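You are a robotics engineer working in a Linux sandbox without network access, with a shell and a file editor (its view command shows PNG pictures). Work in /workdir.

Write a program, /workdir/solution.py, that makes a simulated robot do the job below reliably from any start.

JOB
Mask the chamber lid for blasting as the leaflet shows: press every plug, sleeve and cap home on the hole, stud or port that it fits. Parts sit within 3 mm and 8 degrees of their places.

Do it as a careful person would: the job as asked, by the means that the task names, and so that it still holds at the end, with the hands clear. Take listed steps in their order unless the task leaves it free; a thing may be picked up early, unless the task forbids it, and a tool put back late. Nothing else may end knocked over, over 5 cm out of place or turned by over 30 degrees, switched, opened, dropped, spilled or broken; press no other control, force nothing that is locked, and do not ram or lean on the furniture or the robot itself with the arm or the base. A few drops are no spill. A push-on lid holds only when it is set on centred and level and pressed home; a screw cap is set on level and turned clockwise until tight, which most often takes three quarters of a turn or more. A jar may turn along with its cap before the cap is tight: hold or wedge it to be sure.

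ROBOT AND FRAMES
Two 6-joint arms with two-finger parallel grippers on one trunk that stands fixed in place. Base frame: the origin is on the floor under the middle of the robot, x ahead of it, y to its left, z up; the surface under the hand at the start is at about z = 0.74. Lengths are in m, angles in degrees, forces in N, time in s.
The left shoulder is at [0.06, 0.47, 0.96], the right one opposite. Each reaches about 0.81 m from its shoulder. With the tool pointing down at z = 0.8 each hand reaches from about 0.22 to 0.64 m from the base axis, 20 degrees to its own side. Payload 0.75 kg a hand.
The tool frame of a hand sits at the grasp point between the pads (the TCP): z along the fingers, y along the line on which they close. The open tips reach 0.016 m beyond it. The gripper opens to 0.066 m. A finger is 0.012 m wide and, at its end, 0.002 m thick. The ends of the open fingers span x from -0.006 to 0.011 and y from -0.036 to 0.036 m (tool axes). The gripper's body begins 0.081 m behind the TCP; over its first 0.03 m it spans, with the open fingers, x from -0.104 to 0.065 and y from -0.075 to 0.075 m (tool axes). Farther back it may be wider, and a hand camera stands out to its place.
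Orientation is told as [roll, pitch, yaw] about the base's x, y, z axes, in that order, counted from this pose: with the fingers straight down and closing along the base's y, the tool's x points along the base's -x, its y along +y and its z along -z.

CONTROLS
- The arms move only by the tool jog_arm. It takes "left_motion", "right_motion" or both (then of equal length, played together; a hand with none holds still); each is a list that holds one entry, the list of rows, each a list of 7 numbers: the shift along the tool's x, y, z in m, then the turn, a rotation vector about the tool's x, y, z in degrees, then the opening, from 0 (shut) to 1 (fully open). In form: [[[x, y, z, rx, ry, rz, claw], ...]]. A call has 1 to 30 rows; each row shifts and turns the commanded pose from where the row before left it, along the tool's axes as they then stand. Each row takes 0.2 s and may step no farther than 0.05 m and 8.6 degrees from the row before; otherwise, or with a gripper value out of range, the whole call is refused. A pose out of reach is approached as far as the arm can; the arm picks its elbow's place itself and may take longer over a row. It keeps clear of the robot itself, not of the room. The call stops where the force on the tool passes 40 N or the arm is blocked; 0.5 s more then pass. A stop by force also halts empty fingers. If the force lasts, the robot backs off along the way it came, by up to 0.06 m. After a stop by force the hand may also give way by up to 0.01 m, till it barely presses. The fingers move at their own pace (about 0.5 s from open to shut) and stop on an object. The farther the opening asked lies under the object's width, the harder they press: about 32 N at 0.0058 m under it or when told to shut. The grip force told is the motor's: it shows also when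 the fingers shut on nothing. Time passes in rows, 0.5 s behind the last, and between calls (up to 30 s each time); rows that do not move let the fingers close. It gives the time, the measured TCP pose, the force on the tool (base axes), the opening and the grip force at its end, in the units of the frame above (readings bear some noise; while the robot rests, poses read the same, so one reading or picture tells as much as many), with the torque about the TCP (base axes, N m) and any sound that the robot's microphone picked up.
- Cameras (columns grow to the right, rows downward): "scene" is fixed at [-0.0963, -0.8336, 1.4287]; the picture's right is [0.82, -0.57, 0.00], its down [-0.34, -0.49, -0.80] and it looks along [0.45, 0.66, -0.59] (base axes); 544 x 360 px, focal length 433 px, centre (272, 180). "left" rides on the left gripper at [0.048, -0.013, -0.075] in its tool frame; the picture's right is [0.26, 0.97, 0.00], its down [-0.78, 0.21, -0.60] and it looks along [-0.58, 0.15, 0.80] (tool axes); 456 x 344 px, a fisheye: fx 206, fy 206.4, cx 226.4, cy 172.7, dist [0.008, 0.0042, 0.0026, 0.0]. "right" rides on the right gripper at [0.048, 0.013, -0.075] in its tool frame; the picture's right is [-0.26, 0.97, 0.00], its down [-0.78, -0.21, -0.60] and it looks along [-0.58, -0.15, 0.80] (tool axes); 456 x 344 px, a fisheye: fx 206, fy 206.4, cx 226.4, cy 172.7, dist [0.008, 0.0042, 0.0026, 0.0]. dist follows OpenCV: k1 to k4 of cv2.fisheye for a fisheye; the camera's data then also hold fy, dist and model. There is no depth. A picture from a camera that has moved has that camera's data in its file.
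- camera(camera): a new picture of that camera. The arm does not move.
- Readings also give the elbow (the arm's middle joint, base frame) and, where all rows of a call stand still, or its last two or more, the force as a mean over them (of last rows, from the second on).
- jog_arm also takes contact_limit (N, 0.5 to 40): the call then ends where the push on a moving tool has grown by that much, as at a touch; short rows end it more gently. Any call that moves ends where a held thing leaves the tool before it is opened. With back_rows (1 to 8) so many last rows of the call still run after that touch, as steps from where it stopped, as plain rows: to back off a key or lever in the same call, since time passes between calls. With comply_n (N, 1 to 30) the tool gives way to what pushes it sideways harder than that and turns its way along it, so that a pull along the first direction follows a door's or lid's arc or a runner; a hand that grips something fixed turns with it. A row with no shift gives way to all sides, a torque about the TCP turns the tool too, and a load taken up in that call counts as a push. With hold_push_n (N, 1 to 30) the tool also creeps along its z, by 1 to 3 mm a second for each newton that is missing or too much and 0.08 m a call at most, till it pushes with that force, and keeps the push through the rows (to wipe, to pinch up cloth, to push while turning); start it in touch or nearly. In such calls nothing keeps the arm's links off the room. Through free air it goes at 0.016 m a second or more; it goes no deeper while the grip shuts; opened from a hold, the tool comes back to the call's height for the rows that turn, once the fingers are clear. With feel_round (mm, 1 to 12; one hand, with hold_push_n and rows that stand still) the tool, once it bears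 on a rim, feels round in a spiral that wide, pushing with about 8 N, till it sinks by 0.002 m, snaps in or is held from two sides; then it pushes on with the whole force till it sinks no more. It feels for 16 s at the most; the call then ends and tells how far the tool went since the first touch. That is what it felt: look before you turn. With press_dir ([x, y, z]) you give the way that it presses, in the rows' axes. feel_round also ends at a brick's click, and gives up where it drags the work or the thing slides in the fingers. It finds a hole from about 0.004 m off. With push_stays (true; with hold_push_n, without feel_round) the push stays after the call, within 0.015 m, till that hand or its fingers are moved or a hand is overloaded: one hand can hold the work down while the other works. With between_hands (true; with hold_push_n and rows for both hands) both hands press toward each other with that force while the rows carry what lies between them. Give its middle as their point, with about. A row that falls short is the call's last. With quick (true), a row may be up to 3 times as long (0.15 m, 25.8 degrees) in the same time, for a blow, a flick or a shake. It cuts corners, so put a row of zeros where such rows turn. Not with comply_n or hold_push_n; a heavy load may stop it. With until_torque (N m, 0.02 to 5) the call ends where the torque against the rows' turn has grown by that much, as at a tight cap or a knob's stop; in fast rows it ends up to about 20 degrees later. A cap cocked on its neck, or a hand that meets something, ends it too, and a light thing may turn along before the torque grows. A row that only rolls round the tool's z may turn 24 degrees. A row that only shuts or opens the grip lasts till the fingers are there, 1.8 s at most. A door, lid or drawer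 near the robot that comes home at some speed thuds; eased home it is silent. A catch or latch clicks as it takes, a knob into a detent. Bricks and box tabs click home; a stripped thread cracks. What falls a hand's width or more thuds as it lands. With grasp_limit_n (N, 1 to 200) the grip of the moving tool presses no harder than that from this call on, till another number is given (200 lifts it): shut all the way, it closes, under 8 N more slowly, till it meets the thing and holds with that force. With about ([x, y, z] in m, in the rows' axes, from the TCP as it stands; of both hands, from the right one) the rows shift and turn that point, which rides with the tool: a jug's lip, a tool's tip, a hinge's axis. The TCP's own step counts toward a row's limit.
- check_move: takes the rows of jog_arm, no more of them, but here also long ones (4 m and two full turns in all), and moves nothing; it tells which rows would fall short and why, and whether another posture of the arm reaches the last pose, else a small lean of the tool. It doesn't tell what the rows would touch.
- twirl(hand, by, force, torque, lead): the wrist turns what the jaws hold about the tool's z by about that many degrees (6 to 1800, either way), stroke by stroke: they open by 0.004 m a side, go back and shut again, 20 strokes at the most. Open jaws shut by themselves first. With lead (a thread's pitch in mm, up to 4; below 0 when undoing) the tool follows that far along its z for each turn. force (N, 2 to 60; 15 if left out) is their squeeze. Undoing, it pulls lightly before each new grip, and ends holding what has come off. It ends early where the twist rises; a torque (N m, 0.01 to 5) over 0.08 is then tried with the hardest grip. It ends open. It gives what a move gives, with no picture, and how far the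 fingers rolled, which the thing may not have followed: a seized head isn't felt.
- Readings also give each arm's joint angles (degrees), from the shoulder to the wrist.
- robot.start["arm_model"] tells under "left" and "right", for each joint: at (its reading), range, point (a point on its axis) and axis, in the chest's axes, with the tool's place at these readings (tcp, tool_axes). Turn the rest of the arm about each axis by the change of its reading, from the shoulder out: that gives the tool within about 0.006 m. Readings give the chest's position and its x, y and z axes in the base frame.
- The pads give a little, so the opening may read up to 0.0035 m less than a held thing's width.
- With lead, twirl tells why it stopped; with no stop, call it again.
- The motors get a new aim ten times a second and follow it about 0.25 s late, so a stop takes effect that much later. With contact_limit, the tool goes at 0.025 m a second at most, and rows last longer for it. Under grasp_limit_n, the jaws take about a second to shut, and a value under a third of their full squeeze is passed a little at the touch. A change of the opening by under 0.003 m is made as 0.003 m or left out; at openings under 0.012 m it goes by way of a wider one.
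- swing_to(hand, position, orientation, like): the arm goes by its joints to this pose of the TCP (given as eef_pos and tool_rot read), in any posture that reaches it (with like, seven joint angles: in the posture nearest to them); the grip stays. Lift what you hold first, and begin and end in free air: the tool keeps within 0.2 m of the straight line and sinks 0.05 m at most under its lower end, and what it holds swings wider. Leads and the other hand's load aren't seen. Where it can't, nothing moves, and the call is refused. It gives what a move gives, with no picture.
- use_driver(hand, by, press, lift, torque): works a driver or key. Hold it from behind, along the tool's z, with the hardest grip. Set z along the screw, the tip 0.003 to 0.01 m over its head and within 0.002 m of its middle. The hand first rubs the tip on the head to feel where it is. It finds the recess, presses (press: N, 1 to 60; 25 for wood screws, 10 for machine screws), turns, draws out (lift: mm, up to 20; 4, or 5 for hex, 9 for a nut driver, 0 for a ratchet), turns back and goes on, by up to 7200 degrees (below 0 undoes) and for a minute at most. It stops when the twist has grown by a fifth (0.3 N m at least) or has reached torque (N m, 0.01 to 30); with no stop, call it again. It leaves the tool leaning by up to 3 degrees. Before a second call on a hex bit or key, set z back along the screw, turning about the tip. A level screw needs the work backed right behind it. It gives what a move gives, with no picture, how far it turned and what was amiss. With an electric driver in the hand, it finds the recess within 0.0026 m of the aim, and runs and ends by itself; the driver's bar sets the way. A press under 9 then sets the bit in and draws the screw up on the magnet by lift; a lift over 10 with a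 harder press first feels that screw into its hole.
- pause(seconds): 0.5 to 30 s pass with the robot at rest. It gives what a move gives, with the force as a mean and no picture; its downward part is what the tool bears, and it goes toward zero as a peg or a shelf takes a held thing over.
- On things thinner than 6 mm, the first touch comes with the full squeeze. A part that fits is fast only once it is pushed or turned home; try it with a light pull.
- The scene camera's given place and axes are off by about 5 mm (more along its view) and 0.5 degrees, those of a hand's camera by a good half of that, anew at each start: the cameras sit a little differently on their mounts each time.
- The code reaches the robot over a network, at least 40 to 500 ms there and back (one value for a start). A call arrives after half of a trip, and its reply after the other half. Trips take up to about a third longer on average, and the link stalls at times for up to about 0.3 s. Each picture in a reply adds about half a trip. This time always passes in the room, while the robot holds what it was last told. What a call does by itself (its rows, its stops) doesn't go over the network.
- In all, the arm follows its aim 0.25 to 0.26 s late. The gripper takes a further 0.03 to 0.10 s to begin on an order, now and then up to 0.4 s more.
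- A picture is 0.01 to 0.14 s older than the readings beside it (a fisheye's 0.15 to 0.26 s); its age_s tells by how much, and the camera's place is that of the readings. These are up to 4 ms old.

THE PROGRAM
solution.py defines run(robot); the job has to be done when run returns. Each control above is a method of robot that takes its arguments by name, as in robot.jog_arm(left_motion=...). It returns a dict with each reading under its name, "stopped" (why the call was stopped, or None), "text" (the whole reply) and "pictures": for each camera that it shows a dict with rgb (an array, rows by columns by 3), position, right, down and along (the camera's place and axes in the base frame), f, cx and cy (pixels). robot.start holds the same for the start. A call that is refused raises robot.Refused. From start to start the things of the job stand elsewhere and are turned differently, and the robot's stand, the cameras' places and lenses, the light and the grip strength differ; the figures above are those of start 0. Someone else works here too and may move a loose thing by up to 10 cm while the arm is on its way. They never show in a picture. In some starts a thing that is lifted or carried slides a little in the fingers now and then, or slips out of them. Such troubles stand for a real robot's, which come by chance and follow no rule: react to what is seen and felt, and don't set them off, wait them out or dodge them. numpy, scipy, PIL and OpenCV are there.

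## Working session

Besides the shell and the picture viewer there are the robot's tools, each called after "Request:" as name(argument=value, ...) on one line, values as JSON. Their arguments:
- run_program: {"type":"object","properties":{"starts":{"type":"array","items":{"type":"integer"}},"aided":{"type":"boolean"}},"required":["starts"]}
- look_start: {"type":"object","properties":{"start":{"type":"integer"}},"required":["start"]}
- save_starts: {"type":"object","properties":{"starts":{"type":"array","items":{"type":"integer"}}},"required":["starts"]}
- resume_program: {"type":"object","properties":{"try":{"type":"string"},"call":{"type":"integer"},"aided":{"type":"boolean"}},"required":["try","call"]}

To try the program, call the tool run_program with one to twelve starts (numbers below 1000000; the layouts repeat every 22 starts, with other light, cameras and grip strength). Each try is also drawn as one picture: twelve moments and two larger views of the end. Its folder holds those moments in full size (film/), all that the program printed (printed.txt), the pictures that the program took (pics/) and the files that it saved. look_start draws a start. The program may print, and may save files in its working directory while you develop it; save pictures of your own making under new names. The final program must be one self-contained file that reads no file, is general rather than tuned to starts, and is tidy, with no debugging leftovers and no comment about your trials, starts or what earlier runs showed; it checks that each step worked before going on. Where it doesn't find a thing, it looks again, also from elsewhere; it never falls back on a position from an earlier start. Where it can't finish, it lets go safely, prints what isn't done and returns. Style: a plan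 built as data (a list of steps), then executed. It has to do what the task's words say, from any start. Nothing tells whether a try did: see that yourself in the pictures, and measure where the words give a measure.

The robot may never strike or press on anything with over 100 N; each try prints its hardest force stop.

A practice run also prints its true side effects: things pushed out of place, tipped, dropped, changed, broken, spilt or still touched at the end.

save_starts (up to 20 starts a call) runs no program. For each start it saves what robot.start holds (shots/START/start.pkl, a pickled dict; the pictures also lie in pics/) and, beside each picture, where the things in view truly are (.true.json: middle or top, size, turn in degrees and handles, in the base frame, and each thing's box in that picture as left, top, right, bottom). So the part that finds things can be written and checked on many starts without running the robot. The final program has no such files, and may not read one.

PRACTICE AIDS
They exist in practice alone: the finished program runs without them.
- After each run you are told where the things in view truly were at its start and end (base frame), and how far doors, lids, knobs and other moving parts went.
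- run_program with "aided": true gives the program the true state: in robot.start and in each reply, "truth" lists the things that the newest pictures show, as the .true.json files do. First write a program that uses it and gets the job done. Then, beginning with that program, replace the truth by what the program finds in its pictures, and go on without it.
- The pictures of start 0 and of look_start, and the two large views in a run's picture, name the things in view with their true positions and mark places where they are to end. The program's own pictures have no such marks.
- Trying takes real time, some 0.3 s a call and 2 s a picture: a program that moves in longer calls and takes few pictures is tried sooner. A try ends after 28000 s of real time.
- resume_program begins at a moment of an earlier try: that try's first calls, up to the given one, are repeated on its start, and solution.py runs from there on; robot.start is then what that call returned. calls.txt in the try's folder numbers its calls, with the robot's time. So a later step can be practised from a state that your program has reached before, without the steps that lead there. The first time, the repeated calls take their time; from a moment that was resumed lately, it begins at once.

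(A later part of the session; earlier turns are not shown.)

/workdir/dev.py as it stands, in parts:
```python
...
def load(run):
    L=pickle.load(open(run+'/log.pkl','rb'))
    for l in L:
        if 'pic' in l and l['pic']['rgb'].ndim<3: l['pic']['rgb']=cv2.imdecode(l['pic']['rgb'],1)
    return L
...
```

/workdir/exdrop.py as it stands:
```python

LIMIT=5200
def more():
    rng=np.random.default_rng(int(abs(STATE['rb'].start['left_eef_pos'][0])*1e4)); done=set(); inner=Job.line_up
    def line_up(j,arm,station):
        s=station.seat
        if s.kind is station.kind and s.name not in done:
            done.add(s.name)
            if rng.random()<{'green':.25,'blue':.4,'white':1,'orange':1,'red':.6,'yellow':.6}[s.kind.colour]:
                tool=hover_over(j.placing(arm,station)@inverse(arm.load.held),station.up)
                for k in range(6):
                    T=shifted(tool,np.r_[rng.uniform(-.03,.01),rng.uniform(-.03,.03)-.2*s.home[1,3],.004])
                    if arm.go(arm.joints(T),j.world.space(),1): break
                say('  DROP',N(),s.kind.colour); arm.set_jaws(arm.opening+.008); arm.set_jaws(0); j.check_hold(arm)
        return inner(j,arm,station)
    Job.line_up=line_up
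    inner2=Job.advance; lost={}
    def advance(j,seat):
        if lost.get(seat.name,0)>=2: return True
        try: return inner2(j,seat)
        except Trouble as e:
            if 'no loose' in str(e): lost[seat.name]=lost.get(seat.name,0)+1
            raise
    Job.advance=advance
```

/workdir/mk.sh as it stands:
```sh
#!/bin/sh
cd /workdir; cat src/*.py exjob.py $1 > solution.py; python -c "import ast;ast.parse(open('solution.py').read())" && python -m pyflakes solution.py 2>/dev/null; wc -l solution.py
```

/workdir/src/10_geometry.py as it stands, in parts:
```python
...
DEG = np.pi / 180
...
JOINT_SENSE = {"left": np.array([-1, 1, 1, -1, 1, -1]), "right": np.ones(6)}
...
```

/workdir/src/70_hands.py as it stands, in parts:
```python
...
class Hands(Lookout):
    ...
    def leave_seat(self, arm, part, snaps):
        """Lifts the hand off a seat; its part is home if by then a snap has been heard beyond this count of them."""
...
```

View /workdir/tmp/a.png

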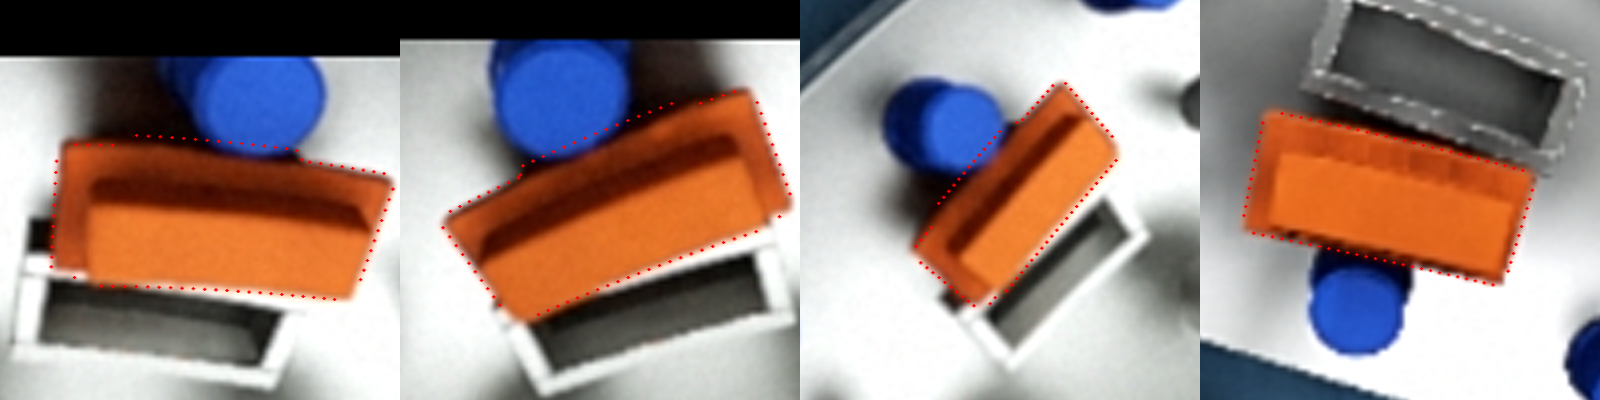

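```bash
cd /workdir
./mk.sh exdrop.py
```

```text
2442 solution.py
```

Request:
run_program(starts=[221,223,225,227,232,236])

```text
start 221: the program ran to its end; ended at 3428 s after 1337 calls; force stops 0; side effects: none; picture: runs/029_start221/film.png
truly, at the start (base frame, m): small masking plug middle [0.569, 0.335, 0.747], turned -19.0 degrees; small masking plug middle [0.494, 0.287, 0.747], turned -175.0 degrees; small masking plug middle [0.551, 0.238, 0.747], turned -60.0 degrees; small masking plug middle [0.36, 0.112, 0.747], turned 151.0 degrees; large masking plug middle [0.604, -0.236, 0.749], turned -132.0 degrees; large masking plug middle [0.443, -0.042, 0.749], turned -105.0 degrees; large masking plug middle [0.367, -0.063, 0.749], turned -104.0 degrees; stud sleeve middle [0.371, 0.399, 0.747], turned 170.0 degrees; stud sleeve middle [0.391, 0.058, 0.747], turned 62.0 degrees; slot plug middle [0.381, -0.407, 0.749], turned 175.0 degrees; wide port cap middle [0.518, 0.16, 0.747], turned 114.0 degrees; wide port cap middle [0.419, -0.145, 0.747], turned -111.0 degrees; narrow port cap middle [0.359, 0.305, 0.747], turned -90.0 degrees; narrow port cap middle [0.55, -0.293, 0.747], turned -29.0 degrees
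truly, at the end (base frame, m): small masking plug middle [0.599, 0.064, 0.78], turned 84.0 degrees; small masking plug middle [0.599, -0.144, 0.78], turned 158.0 degrees; small masking plug middle [0.491, -0.144, 0.781], turned 127.0 degrees; small masking plug middle [0.491, 0.064, 0.78], turned -14.0 degrees; large masking plug middle [0.497, -0.092, 0.78], turned 122.0 degrees; large masking plug middle [0.497, 0.012, 0.781], turned -153.0 degrees; large masking plug middle [0.497, -0.04, 0.78], turned -169.0 degrees; stud sleeve middle [0.52, -0.036, 0.783], turned -179.0 degrees; stud sleeve middle [0.537, 0.016, 0.789], turned -176.0 degrees; slot plug middle [0.537, -0.04, 0.792], turned 90.0 degrees; wide port cap middle [0.583, -0.076, 0.806], turned -149.0 degrees; wide port cap middle [0.583, -0.004, 0.806], turned -165.0 degrees; narrow port cap middle [0.551, -0.151, 0.811], turned -122.0 degrees; narrow port cap middle [0.551, 0.071, 0.811], turned 53.0 degrees; pole rod middle [0.575, 0.687, 0.782], turned -90.0 degrees
Not masked: right stud

start 223: the program ran to its end; ended at 5203 s after 2195 calls; force stops 1, the hardest at 40 N; side effects: mk large0 on the floor; mk wide0 is still touched; picture: runs/029_start223/film.png
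truly, at the start (base frame, m): small masking plug middle [0.465, 0.253, 0.747], turned 44.0 degrees; small masking plug middle [0.324, -0.219, 0.747], turned 146.0 degrees; small masking plug middle [0.535, 0.105, 0.747], turned 166.0 degrees; small masking plug middle [0.363, -0.041, 0.747], turned -170.0 degrees; large masking plug middle [0.296, -0.364, 0.749], turned -162.0 degrees; large masking plug middle [0.322, -0.303, 0.749], turned 43.0 degrees; large masking plug middle [0.266, -0.31, 0.749], turned -36.0 degrees; stud sleeve middle [0.284, 0.089, 0.747], turned -45.0 degrees; stud sleeve middle [0.438, 0.115, 0.747], turned 173.0 degrees; slot plug middle [0.318, -0.112, 0.749], turned 117.0 degrees; wide port cap middle [0.509, 0.193, 0.747], turned -97.0 degrees; wide port cap middle [0.491, -0.433, 0.747], turned 142.0 degrees; narrow port cap middle [0.374, -0.604, 0.747], turned -159.0 degrees; leaflet middle [0.653, -0.411, 0.873], turned -90.0 degrees
truly, at the end (base frame, m): small masking plug middle [0.391, -0.086, 0.78], turned 78.0 degrees; small masking plug middle [0.499, -0.294, 0.78], turned -103.0 degrees; small masking plug middle [0.499, -0.086, 0.781], turned 109.0 degrees; large masking plug middle [-0.055, -0.725, 0.009], turned 164.0 degrees; large masking plug middle [0.331, -0.234, 0.749], turned -81.0 degrees; large masking plug middle [0.452, -0.575, 0.749], turned -173.0 degrees; stud sleeve middle [0.437, -0.134, 0.789], turned 39.0 degrees; stud sleeve middle [0.422, -0.115, 0.789], turned 136.0 degrees; slot plug middle [0.327, -0.057, 0.749], turned 81.0 degrees; wide port cap middle [0.271, 0.0, 0.747], turned -98.0 degrees; wide port cap middle [0.474, -0.419, 0.747], turned 143.0 degrees; narrow port cap middle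 [0.577, -0.117, 0.747], turned 95.0 degrees; narrow port cap middle [0.374, -0.604, 0.747], turned -160.0 degrees; pole rod middle [0.475, 0.537, 0.782], turned -90.0 degrees; pole rod middle [0.475, 0.589, 0.782], turned -90.0 degrees; pole rod middle [0.475, 0.641, 0.782], turned -90.0 degrees

start 225: the program ran to its end; ended at 2601 s after 1176 calls; force stops 0; side effects: none; picture: runs/029_start225/film.png
truly, at the start (base frame, m): small masking plug middle [0.449, 0.173, 0.747], turned 3.0 degrees; small masking plug middle [0.332, 0.028, 0.747], turned 138.0 degrees; small masking plug middle [0.631, 0.105, 0.747], turned -175.0 degrees; small masking plug middle [0.37, -0.076, 0.747], turned 168.0 degrees; large masking plug middle [0.589, -0.28, 0.749], turned -120.0 degrees; large masking plug middle [0.531, -0.323, 0.749], turned 58.0 degrees; large masking plug middle [0.463, -0.454, 0.749], turned 160.0 degrees; stud sleeve middle [0.534, 0.16, 0.747], turned 134.0 degrees; stud sleeve middle [0.42, 0.281, 0.747], turned 163.0 degrees; slot plug middle [0.493, -0.317, 0.749], turned 167.0 degrees; wide port cap middle [0.371, -0.158, 0.747], turned 43.0 degrees; wide port cap middle [0.345, -0.301, 0.747], turned 29.0 degrees; narrow port cap middle [0.517, 0.061, 0.747], turned -37.0 degrees; narrow port cap middle [0.342, -0.521, 0.747], turned -5.0 degrees; leaflet middle [0.714, -0.425, 0.873], turned -90.0 degrees
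truly, at the end (base frame, m): small masking plug middle [0.441, -0.036, 0.78], turned 159.0 degrees; small masking plug middle [0.441, -0.244, 0.78], turned -96.0 degrees; small masking plug middle [0.549, -0.243, 0.78], turned -105.0 degrees; large masking plug middle [0.447, -0.192, 0.78], turned -24.0 degrees; large masking plug middle [0.447, -0.088, 0.78], turned -116.0 degrees; large masking plug middle [0.447, -0.14, 0.78], turned -172.0 degrees; stud sleeve middle [0.487, -0.084, 0.789], turned -170.0 degrees; stud sleeve middle [0.475, -0.076, 0.783], turned 163.0 degrees; slot plug middle [0.488, -0.14, 0.797], turned 90.0 degrees; wide port cap middle [0.521, -0.14, 0.789], turned -42.0 degrees; wide port cap middle [0.533, -0.104, 0.806], turned 149.0 degrees; narrow port cap middle [0.501, -0.029, 0.811], turned 6.0 degrees; narrow port cap middle [0.501, -0.251, 0.811], turned 168.0 degrees
Not masked: right stud, slot, right upright port

start 227: the program ran to its end; ended at 2966 s after 1143 calls; force stops 0; side effects: none; picture: runs/029_start227/film.png
truly, at the start (base frame, m): small masking plug middle [0.55, 0.221, 0.747], turned 155.0 degrees; small masking plug middle [0.564, 0.396, 0.747], turned 136.0 degrees; small masking plug middle [0.701, 0.145, 0.747], turned -178.0 degrees; small masking plug middle [0.602, 0.306, 0.747], turned -52.0 degrees; large masking plug middle [0.505, -0.363, 0.749], turned 84.0 degrees; large masking plug middle [0.547, -0.309, 0.749], turned -133.0 degrees; large masking plug middle [0.367, -0.294, 0.749], turned 70.0 degrees; stud sleeve middle [0.354, 0.126, 0.747], turned -87.0 degrees; stud sleeve middle [0.612, 0.356, 0.747], turned -14.0 degrees; slot plug middle [0.382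, -0.143, 0.749], turned 105.0 degrees; wide port cap middle [0.404, 0.054, 0.747], turned 154.0 degrees; wide port cap middle [0.566, -0.219, 0.747], turned -145.0 degrees; narrow port cap middle [0.39, 0.418, 0.747], turned 146.0 degrees; narrow port cap middle [0.371, -0.062, 0.747], turned 79.0 degrees
truly, at the end (base frame, m): small masking plug middle [0.599, -0.094, 0.78], turned -112.0 degrees; small masking plug middle [0.491, 0.114, 0.78], turned 45.0 degrees; small masking plug middle [0.599, 0.114, 0.78], turned 94.0 degrees; small masking plug middle [0.492, -0.094, 0.78], turned -12.0 degrees; large masking plug middle [0.497, 0.01, 0.78], turned -169.0 degrees; large masking plug middle [0.497, 0.062, 0.78], turned -152.0 degrees; large masking plug middle [0.497, -0.042, 0.78], turned 26.0 degrees; stud sleeve middle [0.512, -0.024, 0.789], turned 164.0 degrees; stud sleeve middle [0.537, 0.066, 0.789], turned 178.0 degrees; slot plug middle [0.537, 0.01, 0.792], turned 90.0 degrees; wide port cap middle [0.583, 0.046, 0.806], turned -154.0 degrees; wide port cap middle [0.583, -0.026, 0.806], turned -5.0 degrees; narrow port cap middle [0.551, 0.121, 0.811], turned -15.0 degrees; narrow port cap middle [0.551, -0.101, 0.811], turned -55.0 degrees
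Not masked: right stud

start 232: the program ran to its end; ended at 2463 s after 1102 calls; force stops 2, the hardest at 47 N; side effects: none; picture: runs/029_start232/film.png
truly, at the start (base frame, m): small masking plug middle [0.587, 0.184, 0.747], turned -22.0 degrees; small masking plug middle [0.397, 0.033, 0.747], turned -56.0 degrees; small masking plug middle [0.26, 0.247, 0.747], turned 136.0 degrees; small masking plug middle [0.615, -0.139, 0.747], turned -120.0 degrees; large masking plug middle [0.346, -0.205, 0.749], turned -123.0 degrees; large masking plug middle [0.287, -0.441, 0.749], turned 22.0 degrees; large masking plug middle [0.477, -0.51, 0.749], turned 13.0 degrees; stud sleeve middle [0.268, -0.055, 0.747], turned 117.0 degrees; stud sleeve middle [0.561, -0.151, 0.747], turned -114.0 degrees; slot plug middle [0.434, -0.341, 0.749], turned 170.0 degrees; wide port cap middle [0.282, -0.128, 0.747], turned -42.0 degrees; wide port cap middle [0.294, -0.286, 0.747], turned -153.0 degrees; narrow port cap middle [0.274, 0.085, 0.747], turned 114.0 degrees; narrow port cap middle [0.482, -0.449, 0.747], turned -132.0 degrees
truly, at the end (base frame, m): small masking plug middle [0.391, -0.244, 0.78], turned -142.0 degrees; small masking plug middle [0.498, -0.036, 0.781], turned 88.0 degrees; small masking plug middle [0.391, -0.036, 0.781], turned 146.0 degrees; large masking plug middle [0.397, -0.088, 0.78], turned -171.0 degrees; large masking plug middle [0.396, -0.14, 0.781], turned 139.0 degrees; large masking plug middle [0.397, -0.192, 0.78], turned 159.0 degrees; stud sleeve middle [0.437, -0.084, 0.789], turned 172.0 degrees; stud sleeve middle [0.406, -0.239, 0.783], turned -12.0 degrees; slot plug middle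 [0.437, -0.14, 0.792], turned -90.0 degrees; wide port cap middle [0.483, -0.176, 0.806], turned 117.0 degrees; wide port cap middle [0.484, -0.099, 0.81], turned 113.0 degrees; narrow port cap middle [0.451, -0.251, 0.811], turned -109.0 degrees; narrow port cap middle [0.451, -0.029, 0.811], turned -15.0 degrees; pole rod middle [0.475, 0.587, 0.782], turned -90.0 degrees; pole rod middle [0.475, 0.639, 0.782], turned -90.0 degrees; pole rod middle [0.475, 0.691, 0.782], turned -90.0 degrees
Not masked: right stud

start 236: the program ran to its end; ended at 2793 s after 1198 calls; force stops 0; side effects: none; picture: runs/029_start236/film.png
truly, at the start (base frame, m): small masking plug middle [0.354, 0.177, 0.747], turned -31.0 degrees; small masking plug middle [0.536, -0.039, 0.747], turned -150.0 degrees; small masking plug middle [0.373, -0.119, 0.747], turned 171.0 degrees; small masking plug middle [0.292, -0.098, 0.747], turned 158.0 degrees; large masking plug middle [0.308, -0.507, 0.749], turned -151.0 degrees; large masking plug middle [0.452, -0.675, 0.749], turned -112.0 degrees; large masking plug middle [0.364, -0.403, 0.749], turned 95.0 degrees; stud sleeve middle [0.621, -0.287, 0.747], turned -66.0 degrees; stud sleeve middle [0.329, -0.014, 0.747], turned -123.0 degrees; slot plug middle [0.326, -0.317, 0.749], turned 63.0 degrees; wide port cap middle [0.36, -0.242, 0.747], turned 57.0 degrees; wide port cap middle [0.468, -0.54, 0.747], turned -166.0 degrees; narrow port cap middle [0.632, -0.205, 0.747], turned -102.0 degrees; narrow port cap middle [0.55, -0.428, 0.747], turned 141.0 degrees; leaflet middle [0.703, -0.542, 0.873], turned -91.0 degrees
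truly, at the end (base frame, m): small masking plug middle [0.441, -0.136, 0.78], turned 105.0 degrees; large masking plug middle [0.447, -0.187, 0.781], turned 164.0 degrees; large masking plug middle [0.447, -0.24, 0.78], turned -5.0 degrees; slot plug middle [0.487, -0.24, 0.792], turned -90.0 degrees; wide port cap middle [0.533, -0.276, 0.806], turned 114.0 degrees; wide port cap middle [0.531, -0.206, 0.81], turned -37.0 degrees; narrow port cap middle [0.501, -0.129, 0.811], turned -164.0 degrees; narrow port cap middle [0.501, -0.351, 0.811], turned -33.0 degrees; filament middle [0.44, 0.449, 0.756], turned -90.0 degrees; pole rod middle [0.525, 0.487, 0.782], turned -90.0 degrees; pole rod middle [0.525, 0.539, 0.782], turned -90.0 degrees; pole rod middle [0.525, 0.591, 0.782], turned -90.0 degrees; source plate middle [0.44, 0.635, 0.745], turned -92.0 degrees; pole rod middle [0.525, 0.643, 0.782], turned -90.0 degrees
Not masked: right stud
```

```bash
cd /workdir
for d in runs/029_start232 runs/029_start236; do echo "#### $d"; awk '/== left upright port/{c++} c==1' $d/say.txt | grep -E "==|DROP|TROUB|STOP|HEARD|REACH|END|LATE|fetch|rake|enter|search|SLID|REFUSED|draw_out|press|route|stray|rough" | awk '/== left slanted/{exit} 1' | cut -c1-150; done; grep -h "pop" runs/029_start*/say.txt
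```

```text
#### runs/029_start232
== left upright port 826 t 1860.7
 route 826 [-151.6, -146.9] 2.4 ['r b-10 l9 w57>seat'] 0s
  enter 847 True [0.1, 0.2, 2.2] tilt 0 F [-1, -1, 0]
  press 851 NO SNAP [0.2, -0.2, 1.1] tilt 0 F [3, 0, 14]
  press 859 NO SNAP top [0.9, 0.4, 1.9] F [-3, 0, 10]
  press 861 SNAP top [1.0, 0.1, 0.6] F [4, 1, 19]
== right upright port 863 t 1929.0
 route 863 [-163.3, 12.7] 2.3 ['r b0 l0 w57>seat'] 0s
  DROP 874 red
  !! TROUBLE 876 insert a wide cap slipped out
  search 876
  stray 878 red [320.  91.] []
  stray 880 red [140. 139.] []
  stray 880 red [175. 157.] []
  !! TROUBLE 919 search no loose wide cap is to be seen
  search 919
  stray 922 red [204. 203.] [([24.2, -1.3], 57.9, 48, True, None)]
 route 922 [24.2, -1.3] inf [] 1s
 fetch 922 red [24.2, -1.3]
  rough 4.5 right lean 24 slope -24 open 46
   HEARD 933 take heard: pop
 route 942 [-174.4, 61.9] 2.2 ['r b-10 l9 w57>seat'] 0s
  !! TROUBLE 944 take a wide cap lies the other way up
 route 944 [-173.9, 62.0] 10.1 ['r b-150 l30 w57>bench', 'r b60 l31 w57>seat'] 1s
 fetch 944 red [-173.9, 62.0]
  rough 0.0 right lean 0 slope 0 open 57
 route 961 [-171.0, 122.5] 8.9 ['r b-135 l45 w57>bench', 'r b-55 l34 w57>seat'] 1s
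 route 982 [-149.5, 19.8] 3.4 ['r b-60 l29 w57>seat'] 0s
  enter 1001 True [-1.5, 0.1, 2.1] tilt 0 F [-1, 0, 4]
  press 1005 NO SNAP [-1.7, -0.0, 1.3] tilt 1 F [1, 1, 11]
  press 1016 NO SNAP top [0.3, 0.7, 1.9] F [0, -2, 9]
  press 1018 SNAP top [0.2, 0.6, 0.8] F [1, 0, 19]
#### runs/029_start236
== left upright port 732 t 1761.2
 route 732 [-135.6, -3.8] 2.6 ['r b0 l0 w57>seat'] 0s
  DROP 744 red
  !! TROUBLE 746 insert a wide cap slipped out
 route 746 [-28.8, -302.0] 3.0 ['r b0 l0 w57>seat'] 0s
  enter 770 True [-0.1, 0.3, 2.0] tilt 0 F [-2, -3, 4]
  press 774 NO SNAP [-0.5, 0.1, 0.9] tilt 0 F [0, -1, 15]
  press 786 NO SNAP top [-2.0, -1.2, 1.6] F [0, 1, 12]
  press 789 SNAP top [-1.6, -0.8, 0.4] F [-1, -2, 22]
== right upright port 791 t 1878.7
  search 791
  stray 793 red [191.  86.] [([36.2, 75.2], 44.9, 0, False, None)]
 route 793 [36.2, 75.2] 3.1 ['r b-10 l10 w57>seat'] 0s
  !! TROUBLE 796 take a wide cap lies the other way up
 route 796 [36.6, 76.2] inf [] 1s
 fetch 796 red [36.6, 76.2]
  rough 0.5 right lean 11 slope 0 open 57
   HEARD 805 take heard: pop
 route 813 [-154.0, 113.8] 9.3 ['r b-140 l39 w57>bench', 'r b-50 l39 w57>seat'] 1s
 fetch 813 red [-154.0, 113.8]
  rough 0.0 right lean 0 slope 0 open 57
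 route 832 [-148.5, 105.5] 9.1 ['r b-135 l45 w57>bench', 'r b-45 l45 w57>seat'] 1s
 route 854 [7.8, -280.4] 3.3 ['r b-45 l44 w57>seat'] 0s
  DROP 876 red
  !! TROUBLE 878 insert a wide cap slipped out
  search 878
  stray 880 red [368.  19.] []
  stray 882 red [224.  44.] [([56.8, -89.7], 50.5, 34, True, None)]
 route 882 [56.8, -89.7] 2.0 ['r b-25 l8 w57>seat'] 0s
 fetch 882 red [56.8, -89.7]
  rough 0.3 right lean 6 slope 0 open 57
 route 906 [-150.3, 130.9] 1.9 ['r b0 l0 w57>seat'] 0s
  !! TROUBLE 908 take a wide cap lies the other way up
 route 908 [-149.9, 131.2] 8.7 ['r b-145 l35 w57>bench', 'r b-45 l45 w57>seat'] 1s
 fetch 908 red [-149.9, 131.2]
  rough 0.0 right lean 0 slope 0 open 57
 route 926 [-148.7, 105.2] 8.5 ['r b-140 l40 w57>bench', 'r b-55 l34 w57>seat'] 1s
 route 948 [9.9, -273.9] 3.0 ['r b-50 l40 w57>seat'] 0s
  enter 982 True [-0.4, -0.2, 2.6] tilt 2 F [1, 0, 2]
  press 986 SNAP [-0.1, 0.2, 0.3] tilt 2 F [-1, 0, 13]
   HEARD 933 take heard: pop
   HEARD 805 take heard: pop
```

```bash
cd /workdir && d=runs/029_start223; grep -E "==|DROP|TROUB|STOP|HEARD|REACH|END|LATE|fetch|rake|False|SLID|REFUSED|draw_out|stray.*\(|rough|survey" $d/say.txt | cut -c1-125 | head -130
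```

```text
survey 57 [4, 3, 2, 1, 2, 2] 2 1 2141
== rear left corner hole 57 t 152.8
== rear right corner hole 86 t 230.7
== front left corner hole 117 t 308.4
   STOPPED 165 press stopped in row 3 (left hand): the force on the tool passed its limit at 40 N (the readings are from afte
== front right corner hole 168 t 424.9
== middle front hole 234 t 573.5
  !! TROUBLE 245 take the hand did not get down to a large plug
  !! TROUBLE 257 take the hand did not get down to a large plug
 fetch 258 blue [-177.7, -115.7]
  rough 0.0 right lean 6 slope 0 open 28
  !! TROUBLE 307 line_up the large plug sits awkwardly in the hand
  !! TROUBLE 335 line_up the large plug sits awkwardly in the hand
 fetch 343 blue [38.8, -366.7]
  rough 0.0 right lean 0 slope 0 open 28
  !! TROUBLE 391 take the jaws missed a large plug
  !! TROUBLE 397 take a large plug is not as it was seen
  !! TROUBLE 438 take the hand did not get down to a large plug
  !! TROUBLE 458 take the jaws missed a large plug
  !! TROUBLE 480 take the jaws missed a large plug
  enter 530 False [-11.0, -23.2, 74.5] tilt 9 F [1, -1, -3]
  enter 557 False [-18.8, -6.0, 56.1] tilt 8 F [-1, -1, -3]
  enter 586 False [-15.8, -18.7, 62.2] tilt 8 F [1, 0, -2]
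  !! TROUBLE 591 insert the large plug does not go in at the middle front hole
  !! TROUBLE 619 take the jaws missed a large plug
 fetch 622 blue [32.5, -339.7]
  rough 0.0 right lean 0 slope 0 open 28
  !! TROUBLE 636 take the hand did not get down to a large plug
  !! TROUBLE 652 take the jaws missed a large plug
== left front hole 652 t 1583.8
  !! TROUBLE 666 take the hand did not get down to a large plug
  !! TROUBLE 686 take the jaws missed a large plug
  !! TROUBLE 700 take the hand did not get down to a large plug
  !! TROUBLE 720 take the jaws missed a large plug
  !! TROUBLE 734 take the hand did not get down to a large plug
   HEARD 735 recover heard: thud, thud
  !! TROUBLE 738 take a large plug is not as it was seen
  !! TROUBLE 784 take the jaws missed a large plug
  !! TROUBLE 798 take the hand did not get down to a large plug
  !! TROUBLE 810 take the hand did not get down to a large plug
  !! TROUBLE 830 take the jaws missed a large plug
  !! TROUBLE 853 take the jaws missed a large plug
  !! TROUBLE 875 take the jaws missed a large plug
 fetch 878 blue [-157.7, -221.0]
  rough 0.0 right lean 6 slope 0 open 28
  !! TROUBLE 899 take the jaws missed a large plug
  !! TROUBLE 921 take the jaws missed a large plug
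 fetch 924 blue [1.9, -341.6]
  rough 0.0 right lean 0 slope 0 open 28
  !! TROUBLE 945 take the jaws missed a large plug
== right front hole 945 t 2254.6
  !! TROUBLE 967 take the jaws missed a large plug
  !! TROUBLE 989 take the jaws missed a large plug
  !! TROUBLE 1011 take the jaws missed a large plug
 fetch 1014 blue [-172.7, -198.2]
  rough 0.0 right lean 6 slope 0 open 28
  DROP 1064 blue
  !! TROUBLE 1066 insert a large plug slipped out
 fetch 1066 blue [14.2, -358.4]
  rough 0.0 right lean 0 slope 0 open 28
  !! TROUBLE 1087 take the jaws missed a large plug
  !! TROUBLE 1109 take the jaws missed a large plug
  !! TROUBLE 1131 take the jaws missed a large plug
  !! TROUBLE 1153 take the jaws missed a large plug
  !! TROUBLE 1176 take the jaws missed a large plug
  !! TROUBLE 1199 line_up the large plug sits awkwardly in the hand
  !! TROUBLE 1226 take the jaws missed a large plug
  !! TROUBLE 1248 take the jaws missed a large plug
  !! TROUBLE 1263 take the hand did not get down to a large plug
 fetch 1264 blue [17.9, -384.6]
  rough 0.0 right lean 0 slope 0 open 28
  !! TROUBLE 1278 take the hand did not get down to a large plug
  !! TROUBLE 1290 take the hand did not get down to a large plug
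== left stud 1290 t 3039.8
  DROP 1317 white
  !! TROUBLE 1319 insert a sleeve slipped out
  !! TROUBLE 1361 take the jaws missed a sleeve
  !! TROUBLE 1413 take the jaws missed a sleeve
  !! TROUBLE 1452 take the jaws missed a sleeve
  !! TROUBLE 1498 take the jaws missed a sleeve
  !! TROUBLE 1525 take the jaws missed a sleeve
== right stud 1604 t 3769.5
  !! TROUBLE 1650 search no loose sleeve is to be seen
  !! TROUBLE 1694 search no loose sleeve is to be seen
== slot 1694 t 4036.8
  !! TROUBLE 1714 take the jaws missed a slot plug
  !! TROUBLE 1736 take the jaws missed a slot plug
 fetch 1739 orange [-126.1, 77.9]
  rough 0.1 right lean 0 slope 0 open 53
  !! TROUBLE 1760 take the jaws missed a slot plug
  !! TROUBLE 1782 take the jaws missed a slot plug
  !! TROUBLE 1804 take the jaws missed a slot plug
 fetch 1807 orange [-126.9, 78.0]
  rough 0.0 right lean 0 slope 0 open 53
  !! TROUBLE 1828 take the jaws missed a slot plug
  !! TROUBLE 1850 take the jaws missed a slot plug
  !! TROUBLE 1872 take the jaws missed a slot plug
 fetch 1875 orange [-126.8, 78.0]
  rough 0.0 right lean 0 slope 0 open 53
  !! TROUBLE 1896 take the jaws missed a slot plug
  !! TROUBLE 1918 mask a slot plug is askew in the hand
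  !! TROUBLE 1946 take the jaws missed a slot plug
 fetch 1949 orange [-125.5, 130.3]
  rough 0.0 right lean 0 slope 0 open 53
  !! TROUBLE 1971 take the jaws missed a slot plug
  !! TROUBLE 1994 mask a slot plug is askew in the hand
  !! TROUBLE 2021 take the jaws missed a slot plug
 fetch 2024 orange [-123.6, 108.0]
  rough 0.0 right lean 0 slope 0 open 53
  !! TROUBLE 2045 take the jaws missed a slot plug
  !! TROUBLE 2068 take the jaws missed a slot plug
== left upright port 2068 t 4900.2
  !! TROUBLE 2090 take the jaws missed a wide cap
  !! TROUBLE 2112 take the jaws missed a wide cap
 fetch 2115 red [39.9, -241.0]
  rough 0.2 right lean 0 slope 0 open 57
  !! TROUBLE 2136 take the jaws missed a wide cap
  !! TROUBLE 2158 take the jaws missed a wide cap
LATE
END 2195 t 5202.4 cpu 248 MB 849 unfilled ['middle front hole', 'left front hole', 'right front hole', 'right stud', 'slot', 
```

```bash
cd /workdir && ls -la runs/029_start*/log.pkl; python - <<'EOF'
from dev import *
L=pickle.load(open('runs/029_start223/log.pkl','rb'))
def row(n):
    l=L[n-1]; h=l['h']; r=l['r']; q=np.array(r[h+'_joint angles'])[[0,1,3,4,5,6]]*JOINT_SENSE[h]
    print(n,l['tag'][:7],l['kind'][:3],len(l['k'].get(h+'_motion',[[]])[0]),q,np.round(q-l['aim']/DEG,1),np.round(r[h+'_ft_force']),[x[:110] for x in r['text'].split('\n') if not any(x.startswith(k) for k in('left_','right_','clock','chest'))][:2])
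idx=[n for n in range(1,260) if L[n-1]['kind']!='cam' and L[n-1]['h']=='right']
prev=0
for n in idx:
    l=L[n-1]; q=np.array(l['r']['right_joint angles'])[[0,1,3,4,5,6]]; e=abs(q-l['aim']/DEG)
    if n>225 and n<250: row(n)
for n in (600,1200,2190):
    while L[n-1]['kind']=='cam' or L[n-1]['h']!='right': n+=1
    row(n)
EOF
```

```text
-rw-r--r-- 1 agent agent 67556218 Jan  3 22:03 runs/029_start221/log.pkl
-rw-r--r-- 1 agent agent 90450178 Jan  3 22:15 runs/029_start223/log.pkl
-rw-r--r-- 1 agent agent 71063361 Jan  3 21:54 runs/029_start225/log.pkl
-rw-r--r-- 1 agent agent 62208038 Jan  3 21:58 runs/029_start227/log.pkl
-rw-r--r-- 1 agent agent 57224772 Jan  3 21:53 runs/029_start232/log.pkl
-rw-r--r-- 1 agent agent 58214373 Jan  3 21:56 runs/029_start236/log.pklTraceback (most recent call last):
  File "<stdin>", line 9, in <module>
TypeError: unsupported operand type(s) for /: 'NoneType' and 'float'
```

```bash
cd /workdir && cat > t45.py <<'EOF'
# t45.py RUN side a b [step]: joints, reading-aim
from dev import *
L=pickle.load(open(sys.argv[1]+'/log.pkl','rb')); h=sys.argv[2]
for n in range(int(sys.argv[3]),int(sys.argv[4]),int(sys.argv[5]) if len(sys.argv)>5 else 1):
    l=L[n-1]; r=l['r']
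    if l['kind']=='cam' or l['h']!=h or l['aim'] is None: continue
    q=np.array(r[h+'_joint angles'])[[0,1,3,4,5,6]]*JOINT_SENSE[h]
    print(n,l['tag'][:7],l['kind'][:3],len(l['k'].get(h+'_motion',[[]])[0]),q,np.round(q-l['aim']/DEG,1),np.round(r[h+'_ft_force']),[x[:150] for x in r['text'].split('\n') if not any(x.startswith(k) for k in('left_','right_','clock','chest'))][:2])
EOF
python t45.py runs/029_start223 right 196 248
```

```text
196 take jog 9 [-31.6  47.4  83.1  34.9  82.6  39.3] [ 0.3  2.8 -0.  -0.1 -0.2  0.6] [ 1. -1. -1.] ["right joints allow a turn about the tool's z of: [130.0, -210.0]", 'stops so far: 1, the hardest at 40 N']
198 line_up jog 27 [ 53.8  28.4 113.3 -58.3  67.5 136.4] [-0.8  2.2 -0.1  0.1 -0.6  0.3] [ 3.  3. -2.] ["right joints allow a turn about the tool's z of: [30.0, -310.0]", 'stops so far: 1, the hardest at 40 N']
200 line_up jog 9 [ 52.5  30.7 113.4 -59.5  65.9 138. ] [-0.1  1.   0.   0.2 -0.5  0.1] [-2. -2.  0.] ["right joints allow a turn about the tool's z of: [30.0, -310.0]", 'stops so far: 1, the hardest at 40 N']
202 line_up jog 5 [ 52.7  31.7 113.2 -59.7  65.8 139.1] [-0.9  1.1 -0.   0.3 -0.3  0.4] [-2. -2.  1.] ["right joints allow a turn about the tool's z of: [30.0, -310.0]", 'stops so far: 1, the hardest at 40 N']
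203 line_up jog 3 [ 52.7  31.8 113.1 -59.8  65.6 138.8] [-1.   2.  -0.1  0.4 -0.5 -0. ] [-1. -0. -2.] ["right joints allow a turn about the tool's z of: [30.0, -310.0]", 'stops so far: 1, the hardest at 40 N']
204 line_up jog 3 [ 52.7  31.8 113.  -59.9  65.6 138.6] [-0.9  1.9 -0.2  0.3 -0.5  0.1] [ 0. -0. -1.] ["right joints allow a turn about the tool's z of: [30.0, -310.0]", 'stops so far: 1, the hardest at 40 N']
205 line_up jog 3 [ 52.7  31.8 113.  -60.   65.7 138.9] [-1.   1.8 -0.2 -0.  -0.6  0.6] [ 1.  0. -2.] ["right joints allow a turn about the tool's z of: [30.0, -310.0]", 'stops so far: 1, the hardest at 40 N']
206 line_up jog 3 [ 52.9  31.8 113.  -59.7  65.9 138.7] [-0.8  1.8 -0.2  0.1 -0.5  0.1] [-0. -1. -2.] ["right joints allow a turn about the tool's z of: [30.0, -310.0]", 'stops so far: 1, the hardest at 40 N']
207 line_up jog 3 [ 53.   31.7 113.  -59.6  65.9 138.9] [-0.3  1.5 -0.2  0.2 -0.5  0.5] [ 1.  2. -1.] ["right joints allow a turn about the tool's z of: [30.0, -310.0]", 'stops so far: 1, the hardest at 40 N']
208 line_up jog 3 [ 53.   31.8 113.  -59.7  65.9 139.1] [-0.1  1.5 -0.2  0.1 -0.5  0.5] [ 0.  0. -1.] ["right joints allow a turn about the tool's z of: [30.0, -310.0]", 'stops so far: 1, the hardest at 40 N']
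209 enter jog 6 [ 53.   32.4 113.  -59.9  65.6 139.9] [-0.1  0.7 -0.4  0.5  0.2  0.2] [-5. -0.  8.] ["right joints allow a turn about the tool's z of: [30.0, -310.0]", 'stops so far: 1, the hardest at 40 N']
210 enter jog 3 [ 53.   32.5 113.  -59.9  65.5 140.1] [-0.5  0.8 -0.6 -0.3 -0.1  0.4] [2. 0. 5.] ["right joints allow a turn about the tool's z of: [30.0, -310.0]", 'stops so far: 1, the hardest at 40 N']
211 enter jog 27 [ 53.   32.5 113.  -59.5  65.3 140.2] [-0.4  1.2 -0.3  0.  -0.3  0.4] [ 0. -0.  5.] ["right joints allow a turn about the tool's z of: [30.0, -310.0]", 'stops so far: 1, the hardest at 40 N']
212 enter jog 6 [ 53.2  33.1 113.  -60.2  65.3 140.5] [ 0.2  0.4 -0.2  0.6  0.3  0. ] [-9. -0. 13.] ["right joints allow a turn about the tool's z of: [30.0, -310.0]", 'stops so far: 1, the hardest at 40 N']
213 press jog 3 [ 53.2  33.1 113.  -60.2  65.4 141. ] [-0.8  0.5 -0.5 -0.7  0.1  0.6] [-2. -1.  9.] ["right joints allow a turn about the tool's z of: [30.0, -310.0]", 'stops so far: 1, the hardest at 40 N']
214 press jog 3 [ 53.2  33.1 112.9 -60.   65.5 140.9] [-0.8  0.2 -0.8 -1.2  0.3  0.4] [ 2. -0. 13.] ["right joints allow a turn about the tool's z of: [30.0, -310.0]", 'stops so far: 1, the hardest at 40 N']
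215 press jog 3 [ 53.2  33.2 112.8 -60.   65.7 140.8] [-0.5  0.2 -0.9 -1.1  0.6  0.2] [-1. -1. 15.] ["right joints allow a turn about the tool's z of: [30.0, -310.0]", 'stops so far: 1, the hardest at 40 N']
216 press jog 27 [ 53.1  33.1 112.7 -59.5  65.6 140.8] [-0.5  0.4 -0.7 -1.1  0.5  0.3] [ 2.  1. 12.] ["right joints allow a turn about the tool's z of: [30.0, -310.0]", 'stops so far: 1, the hardest at 40 N']
217 let_go jog 2 [ 53.1  33.2 112.6 -59.5  65.5 140.2] [-0.4  1.7 -0.2  0.2 -0.5 -0.3] [-0. -1.  0.] ["right joints allow a turn about the tool's z of: [30.0, -310.0]", 'stops so far: 1, the hardest at 40 N']
218 let_go jog 3 [ 53.1  33.2 112.6 -59.4  65.4 140.1] [-0.4  1.7 -0.2  0.3 -0.6 -0.4] [-1.  1. -3.] ["right joints allow a turn about the tool's z of: [30.0, -310.0]", 'stops so far: 1, the hardest at 40 N']
219 insert jog 9 [ 54.   28.  112.4 -56.6  68.8 136. ] [-1.   2.1  0.1  0.3 -0.7  0.5] [ 1.  0. -3.] ["right joints allow a turn about the tool's z of: [40.0, -310.0]", 'stops so far: 1, the hardest at 40 N']
220 thumb jog 17 [ 30.8  13.7 117.  -10.6  42.9  32.3] [-0.3  2.2 -0.3  0.4 -0.1 -0.2] [ 3.  2. -2.] ["right joints allow a turn about the tool's z of: [140.0, -200.0]", 'stops so far: 1, the hardest at 40 N']
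222 thumb jog 9 [ 31.2  16.9 117.7 -11.2  38.8  33.3] [-0.8  1.1 -0.6  0.4  0.  -0.1] [0. 0. 1.] ["right joints allow a turn about the tool's z of: [140.0, -210.0]", 'stops so far: 1, the hardest at 40 N']
223 thumb jog 3 [ 30.9  16.9 117.8 -11.1  39.1  33.1] [-0.2  1.5 -0.2  0.5 -0.2 -0.1] [-1.  0.  0.] ["right joints allow a turn about the tool's z of: [140.0, -200.0]", 'stops so far: 1, the hardest at 40 N']
224 thumb jog 7 [ 30.9  17.9 118.  -11.6  36.6  33.8] [-1.   0.5 -0.8  0.7 -0.2 -0.3] [-1. -1. 12.] ["right joints allow a turn about the tool's z of: [140.0, -210.0]", 'stops so far: 1, the hardest at 40 N']
225 press jog 3 [ 30.9  17.9 118.  -11.6  36.6  34.2] [-0.7  0.6 -0.8  0.7 -0.4 -0. ] [ 1.  1. 10.] ["right joints allow a turn about the tool's z of: [140.0, -210.0]", 'stops so far: 1, the hardest at 40 N']
226 press jog 3 [ 30.9  17.9 118.1 -11.7  36.5  34. ] [-0.8  0.2 -0.9  0.5 -0.5 -0.3] [-1.  0. 14.] ["right joints allow a turn about the tool's z of: [140.0, -210.0]", 'stops so far: 1, the hardest at 40 N']
227 press jog 3 [ 31.   17.9 118.1 -11.9  36.4  34.5] [-0.7 -0.3 -1.3  0.2 -0.8  0.1] [ 1.  0. 19.] ["right joints allow a turn about the tool's z of: [140.0, -210.0]", 'stops so far: 1, the hardest at 40 N']
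228 press jog 3 [ 31.1  17.9 118.1 -12.2  36.4  35.1] [-0.5 -0.7 -1.4 -0.1 -0.7  0.5] [ 0.  1. 22.] ["right joints allow a turn about the tool's z of: [140.0, -210.0]", 'stops so far: 1, the hardest at 40 N']
229 press jog 3 [ 31.1  17.9 118.1 -11.9  36.4  34.5] [-0.7 -1.1 -1.7  0.  -0.8 -0.2] [ 1. -0. 24.] ["right joints allow a turn about the tool's z of: [140.0, -210.0]", 'stops so far: 1, the hardest at 40 N']
230 press jog 27 [ 31.   17.9 118.2 -11.8  36.5  34.8] [-0.6 -0.4 -1.2 -0.  -0.4  0.4] [-0. -1. 22.] ["right joints allow a turn about the tool's z of: [140.0, -210.0]", 'stops so far: 1, the hardest at 40 N']
231 press jog 3 [ 30.9  17.9 118.3 -11.4  36.7  34.2] [-0.5 -1.1 -1.6  0.3 -0.5 -0.3] [ 1.  1. 21.] ["right joints allow a turn about the tool's z of: [140.0, -210.0]", 'stops so far: 1, the hardest at 40 N']
232 press jog 3 [ 30.8  18.2 118.4 -11.4  36.6  34.9] [-0.8 -1.6 -1.9  0.2 -0.6  0.3] [2. 0. 9.] ["right joints allow a turn about the tool's z of: [140.0, -210.0]", 'heard: snap']
233 thumb jog 2 [ 30.8  16.7 117.6 -11.   36.1  34.4] [-0.5  0.  -0.9  0.6 -0.6 -0.4] [ 0.  0. -2.] ["right joints allow a turn about the tool's z of: [140.0, -210.0]", 'stops so far: 1, the hardest at 40 N']
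234 thumb jog 9 [ 30.9   9.7 115.3  -9.8  41.7  33. ] [-0.8 -0.2 -0.7  0.4 -0.7 -0.2] [ 0.  0. -2.] ["right joints allow a turn about the tool's z of: [140.0, -200.0]", 'stops so far: 1, the hardest at 40 N']
235 take jog 15 [ 15.9  22.4 122.1  28.   62.9  24.2] [ 0.2 -1.  -2.   1.3 -0.2 -1.1] [1. 1. 2.] ["right joints allow a turn about the tool's z of: [150.0, -200.0]", 'stops so far: 1, the hardest at 40 N']
237 take jog 9 [ 16.9  25.9 122.9  29.3  59.5  22.9] [-0.2 -0.8 -2.1  1.4  0.3 -0.7] [-1. -0.  2.] ["right joints allow a turn about the tool's z of: [150.0, -190.0]", 'stops so far: 1, the hardest at 40 N']
238 take jog 8 [ 16.5  26.  123.   29.6  59.2  22.8] [ 0.3 -1.  -2.   1.5  0.3 -0.4] [-1. -1.  2.] ["right joints allow a turn about the tool's z of: [150.0, -190.0]", 'stops so far: 1, the hardest at 40 N']
239 take jog 8 [ 16.3  26.4 122.7  29.4  59.3  22.7] [ 0.2 -0.8 -2.3  1.5  0.4 -0.8] [1. 0. 1.] ["right joints allow a turn about the tool's z of: [150.0, -190.0]", 'stops so far: 1, the hardest at 40 N']
240 take jog 8 [ 16.3  26.4 122.9  29.1  59.   23.1] [ 0.2 -1.  -2.1  1.5  0.3 -0.6] [-0. -0.  1.] ["right joints allow a turn about the tool's z of: [150.0, -190.0]", 'stops so far: 1, the hardest at 40 N']
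241 take jog 8 [ 16.3  26.6 122.8  29.   59.3  23.1] [ 0.2 -1.  -2.2  1.5  0.2 -0.7] [0. 0. 2.] ["right joints allow a turn about the tool's z of: [150.0, -190.0]", 'stops so far: 1, the hardest at 40 N']
242 take jog 8 [ 16.3  26.9 122.7  29.   59.   23.5] [ 0.1 -1.  -2.3  1.5  0.3 -0.4] [0. 0. 1.] ["right joints allow a turn about the tool's z of: [150.0, -190.0]", 'stops so far: 1, the hardest at 40 N']
243 take jog 8 [ 16.3  26.9 122.8  29.   59.3  23.2] [ 0.1 -1.  -2.2  1.5  0.3 -0.6] [-0.  0.  1.] ["right joints allow a turn about the tool's z of: [150.0, -190.0]", 'stops so far: 1, the hardest at 40 N']
245 take jog 9 [ 16.   28.7 122.3  30.6  57.7  21.7] [ 0.  -1.9 -2.5  1.9  1.1 -0.6] [ 2. -2. 18.] ["right joints allow a turn about the tool's z of: [150.0, -190.0]", 'stops so far: 1, the hardest at 40 N']
246 recover jog 9 [ 15.3  21.8 120.2  28.9  63.7  25.1] [ 0.2  0.5 -1.6  1.4  0.2 -0.6] [-1.  1. -2.] ["right joints allow a turn about the tool's z of: [150.0, -200.0]", 'stops so far: 1, the hardest at 40 N']
247 take jog 6 [ 15.9  23.8 122.2  27.5  62.1  25.1] [-0.1 -1.  -2.3  1.5  0.3 -0.7] [0. 0. 1.] ["right joints allow a turn about the tool's z of: [150.0, -200.0]", 'stops so far: 1, the hardest at 40 N']
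```

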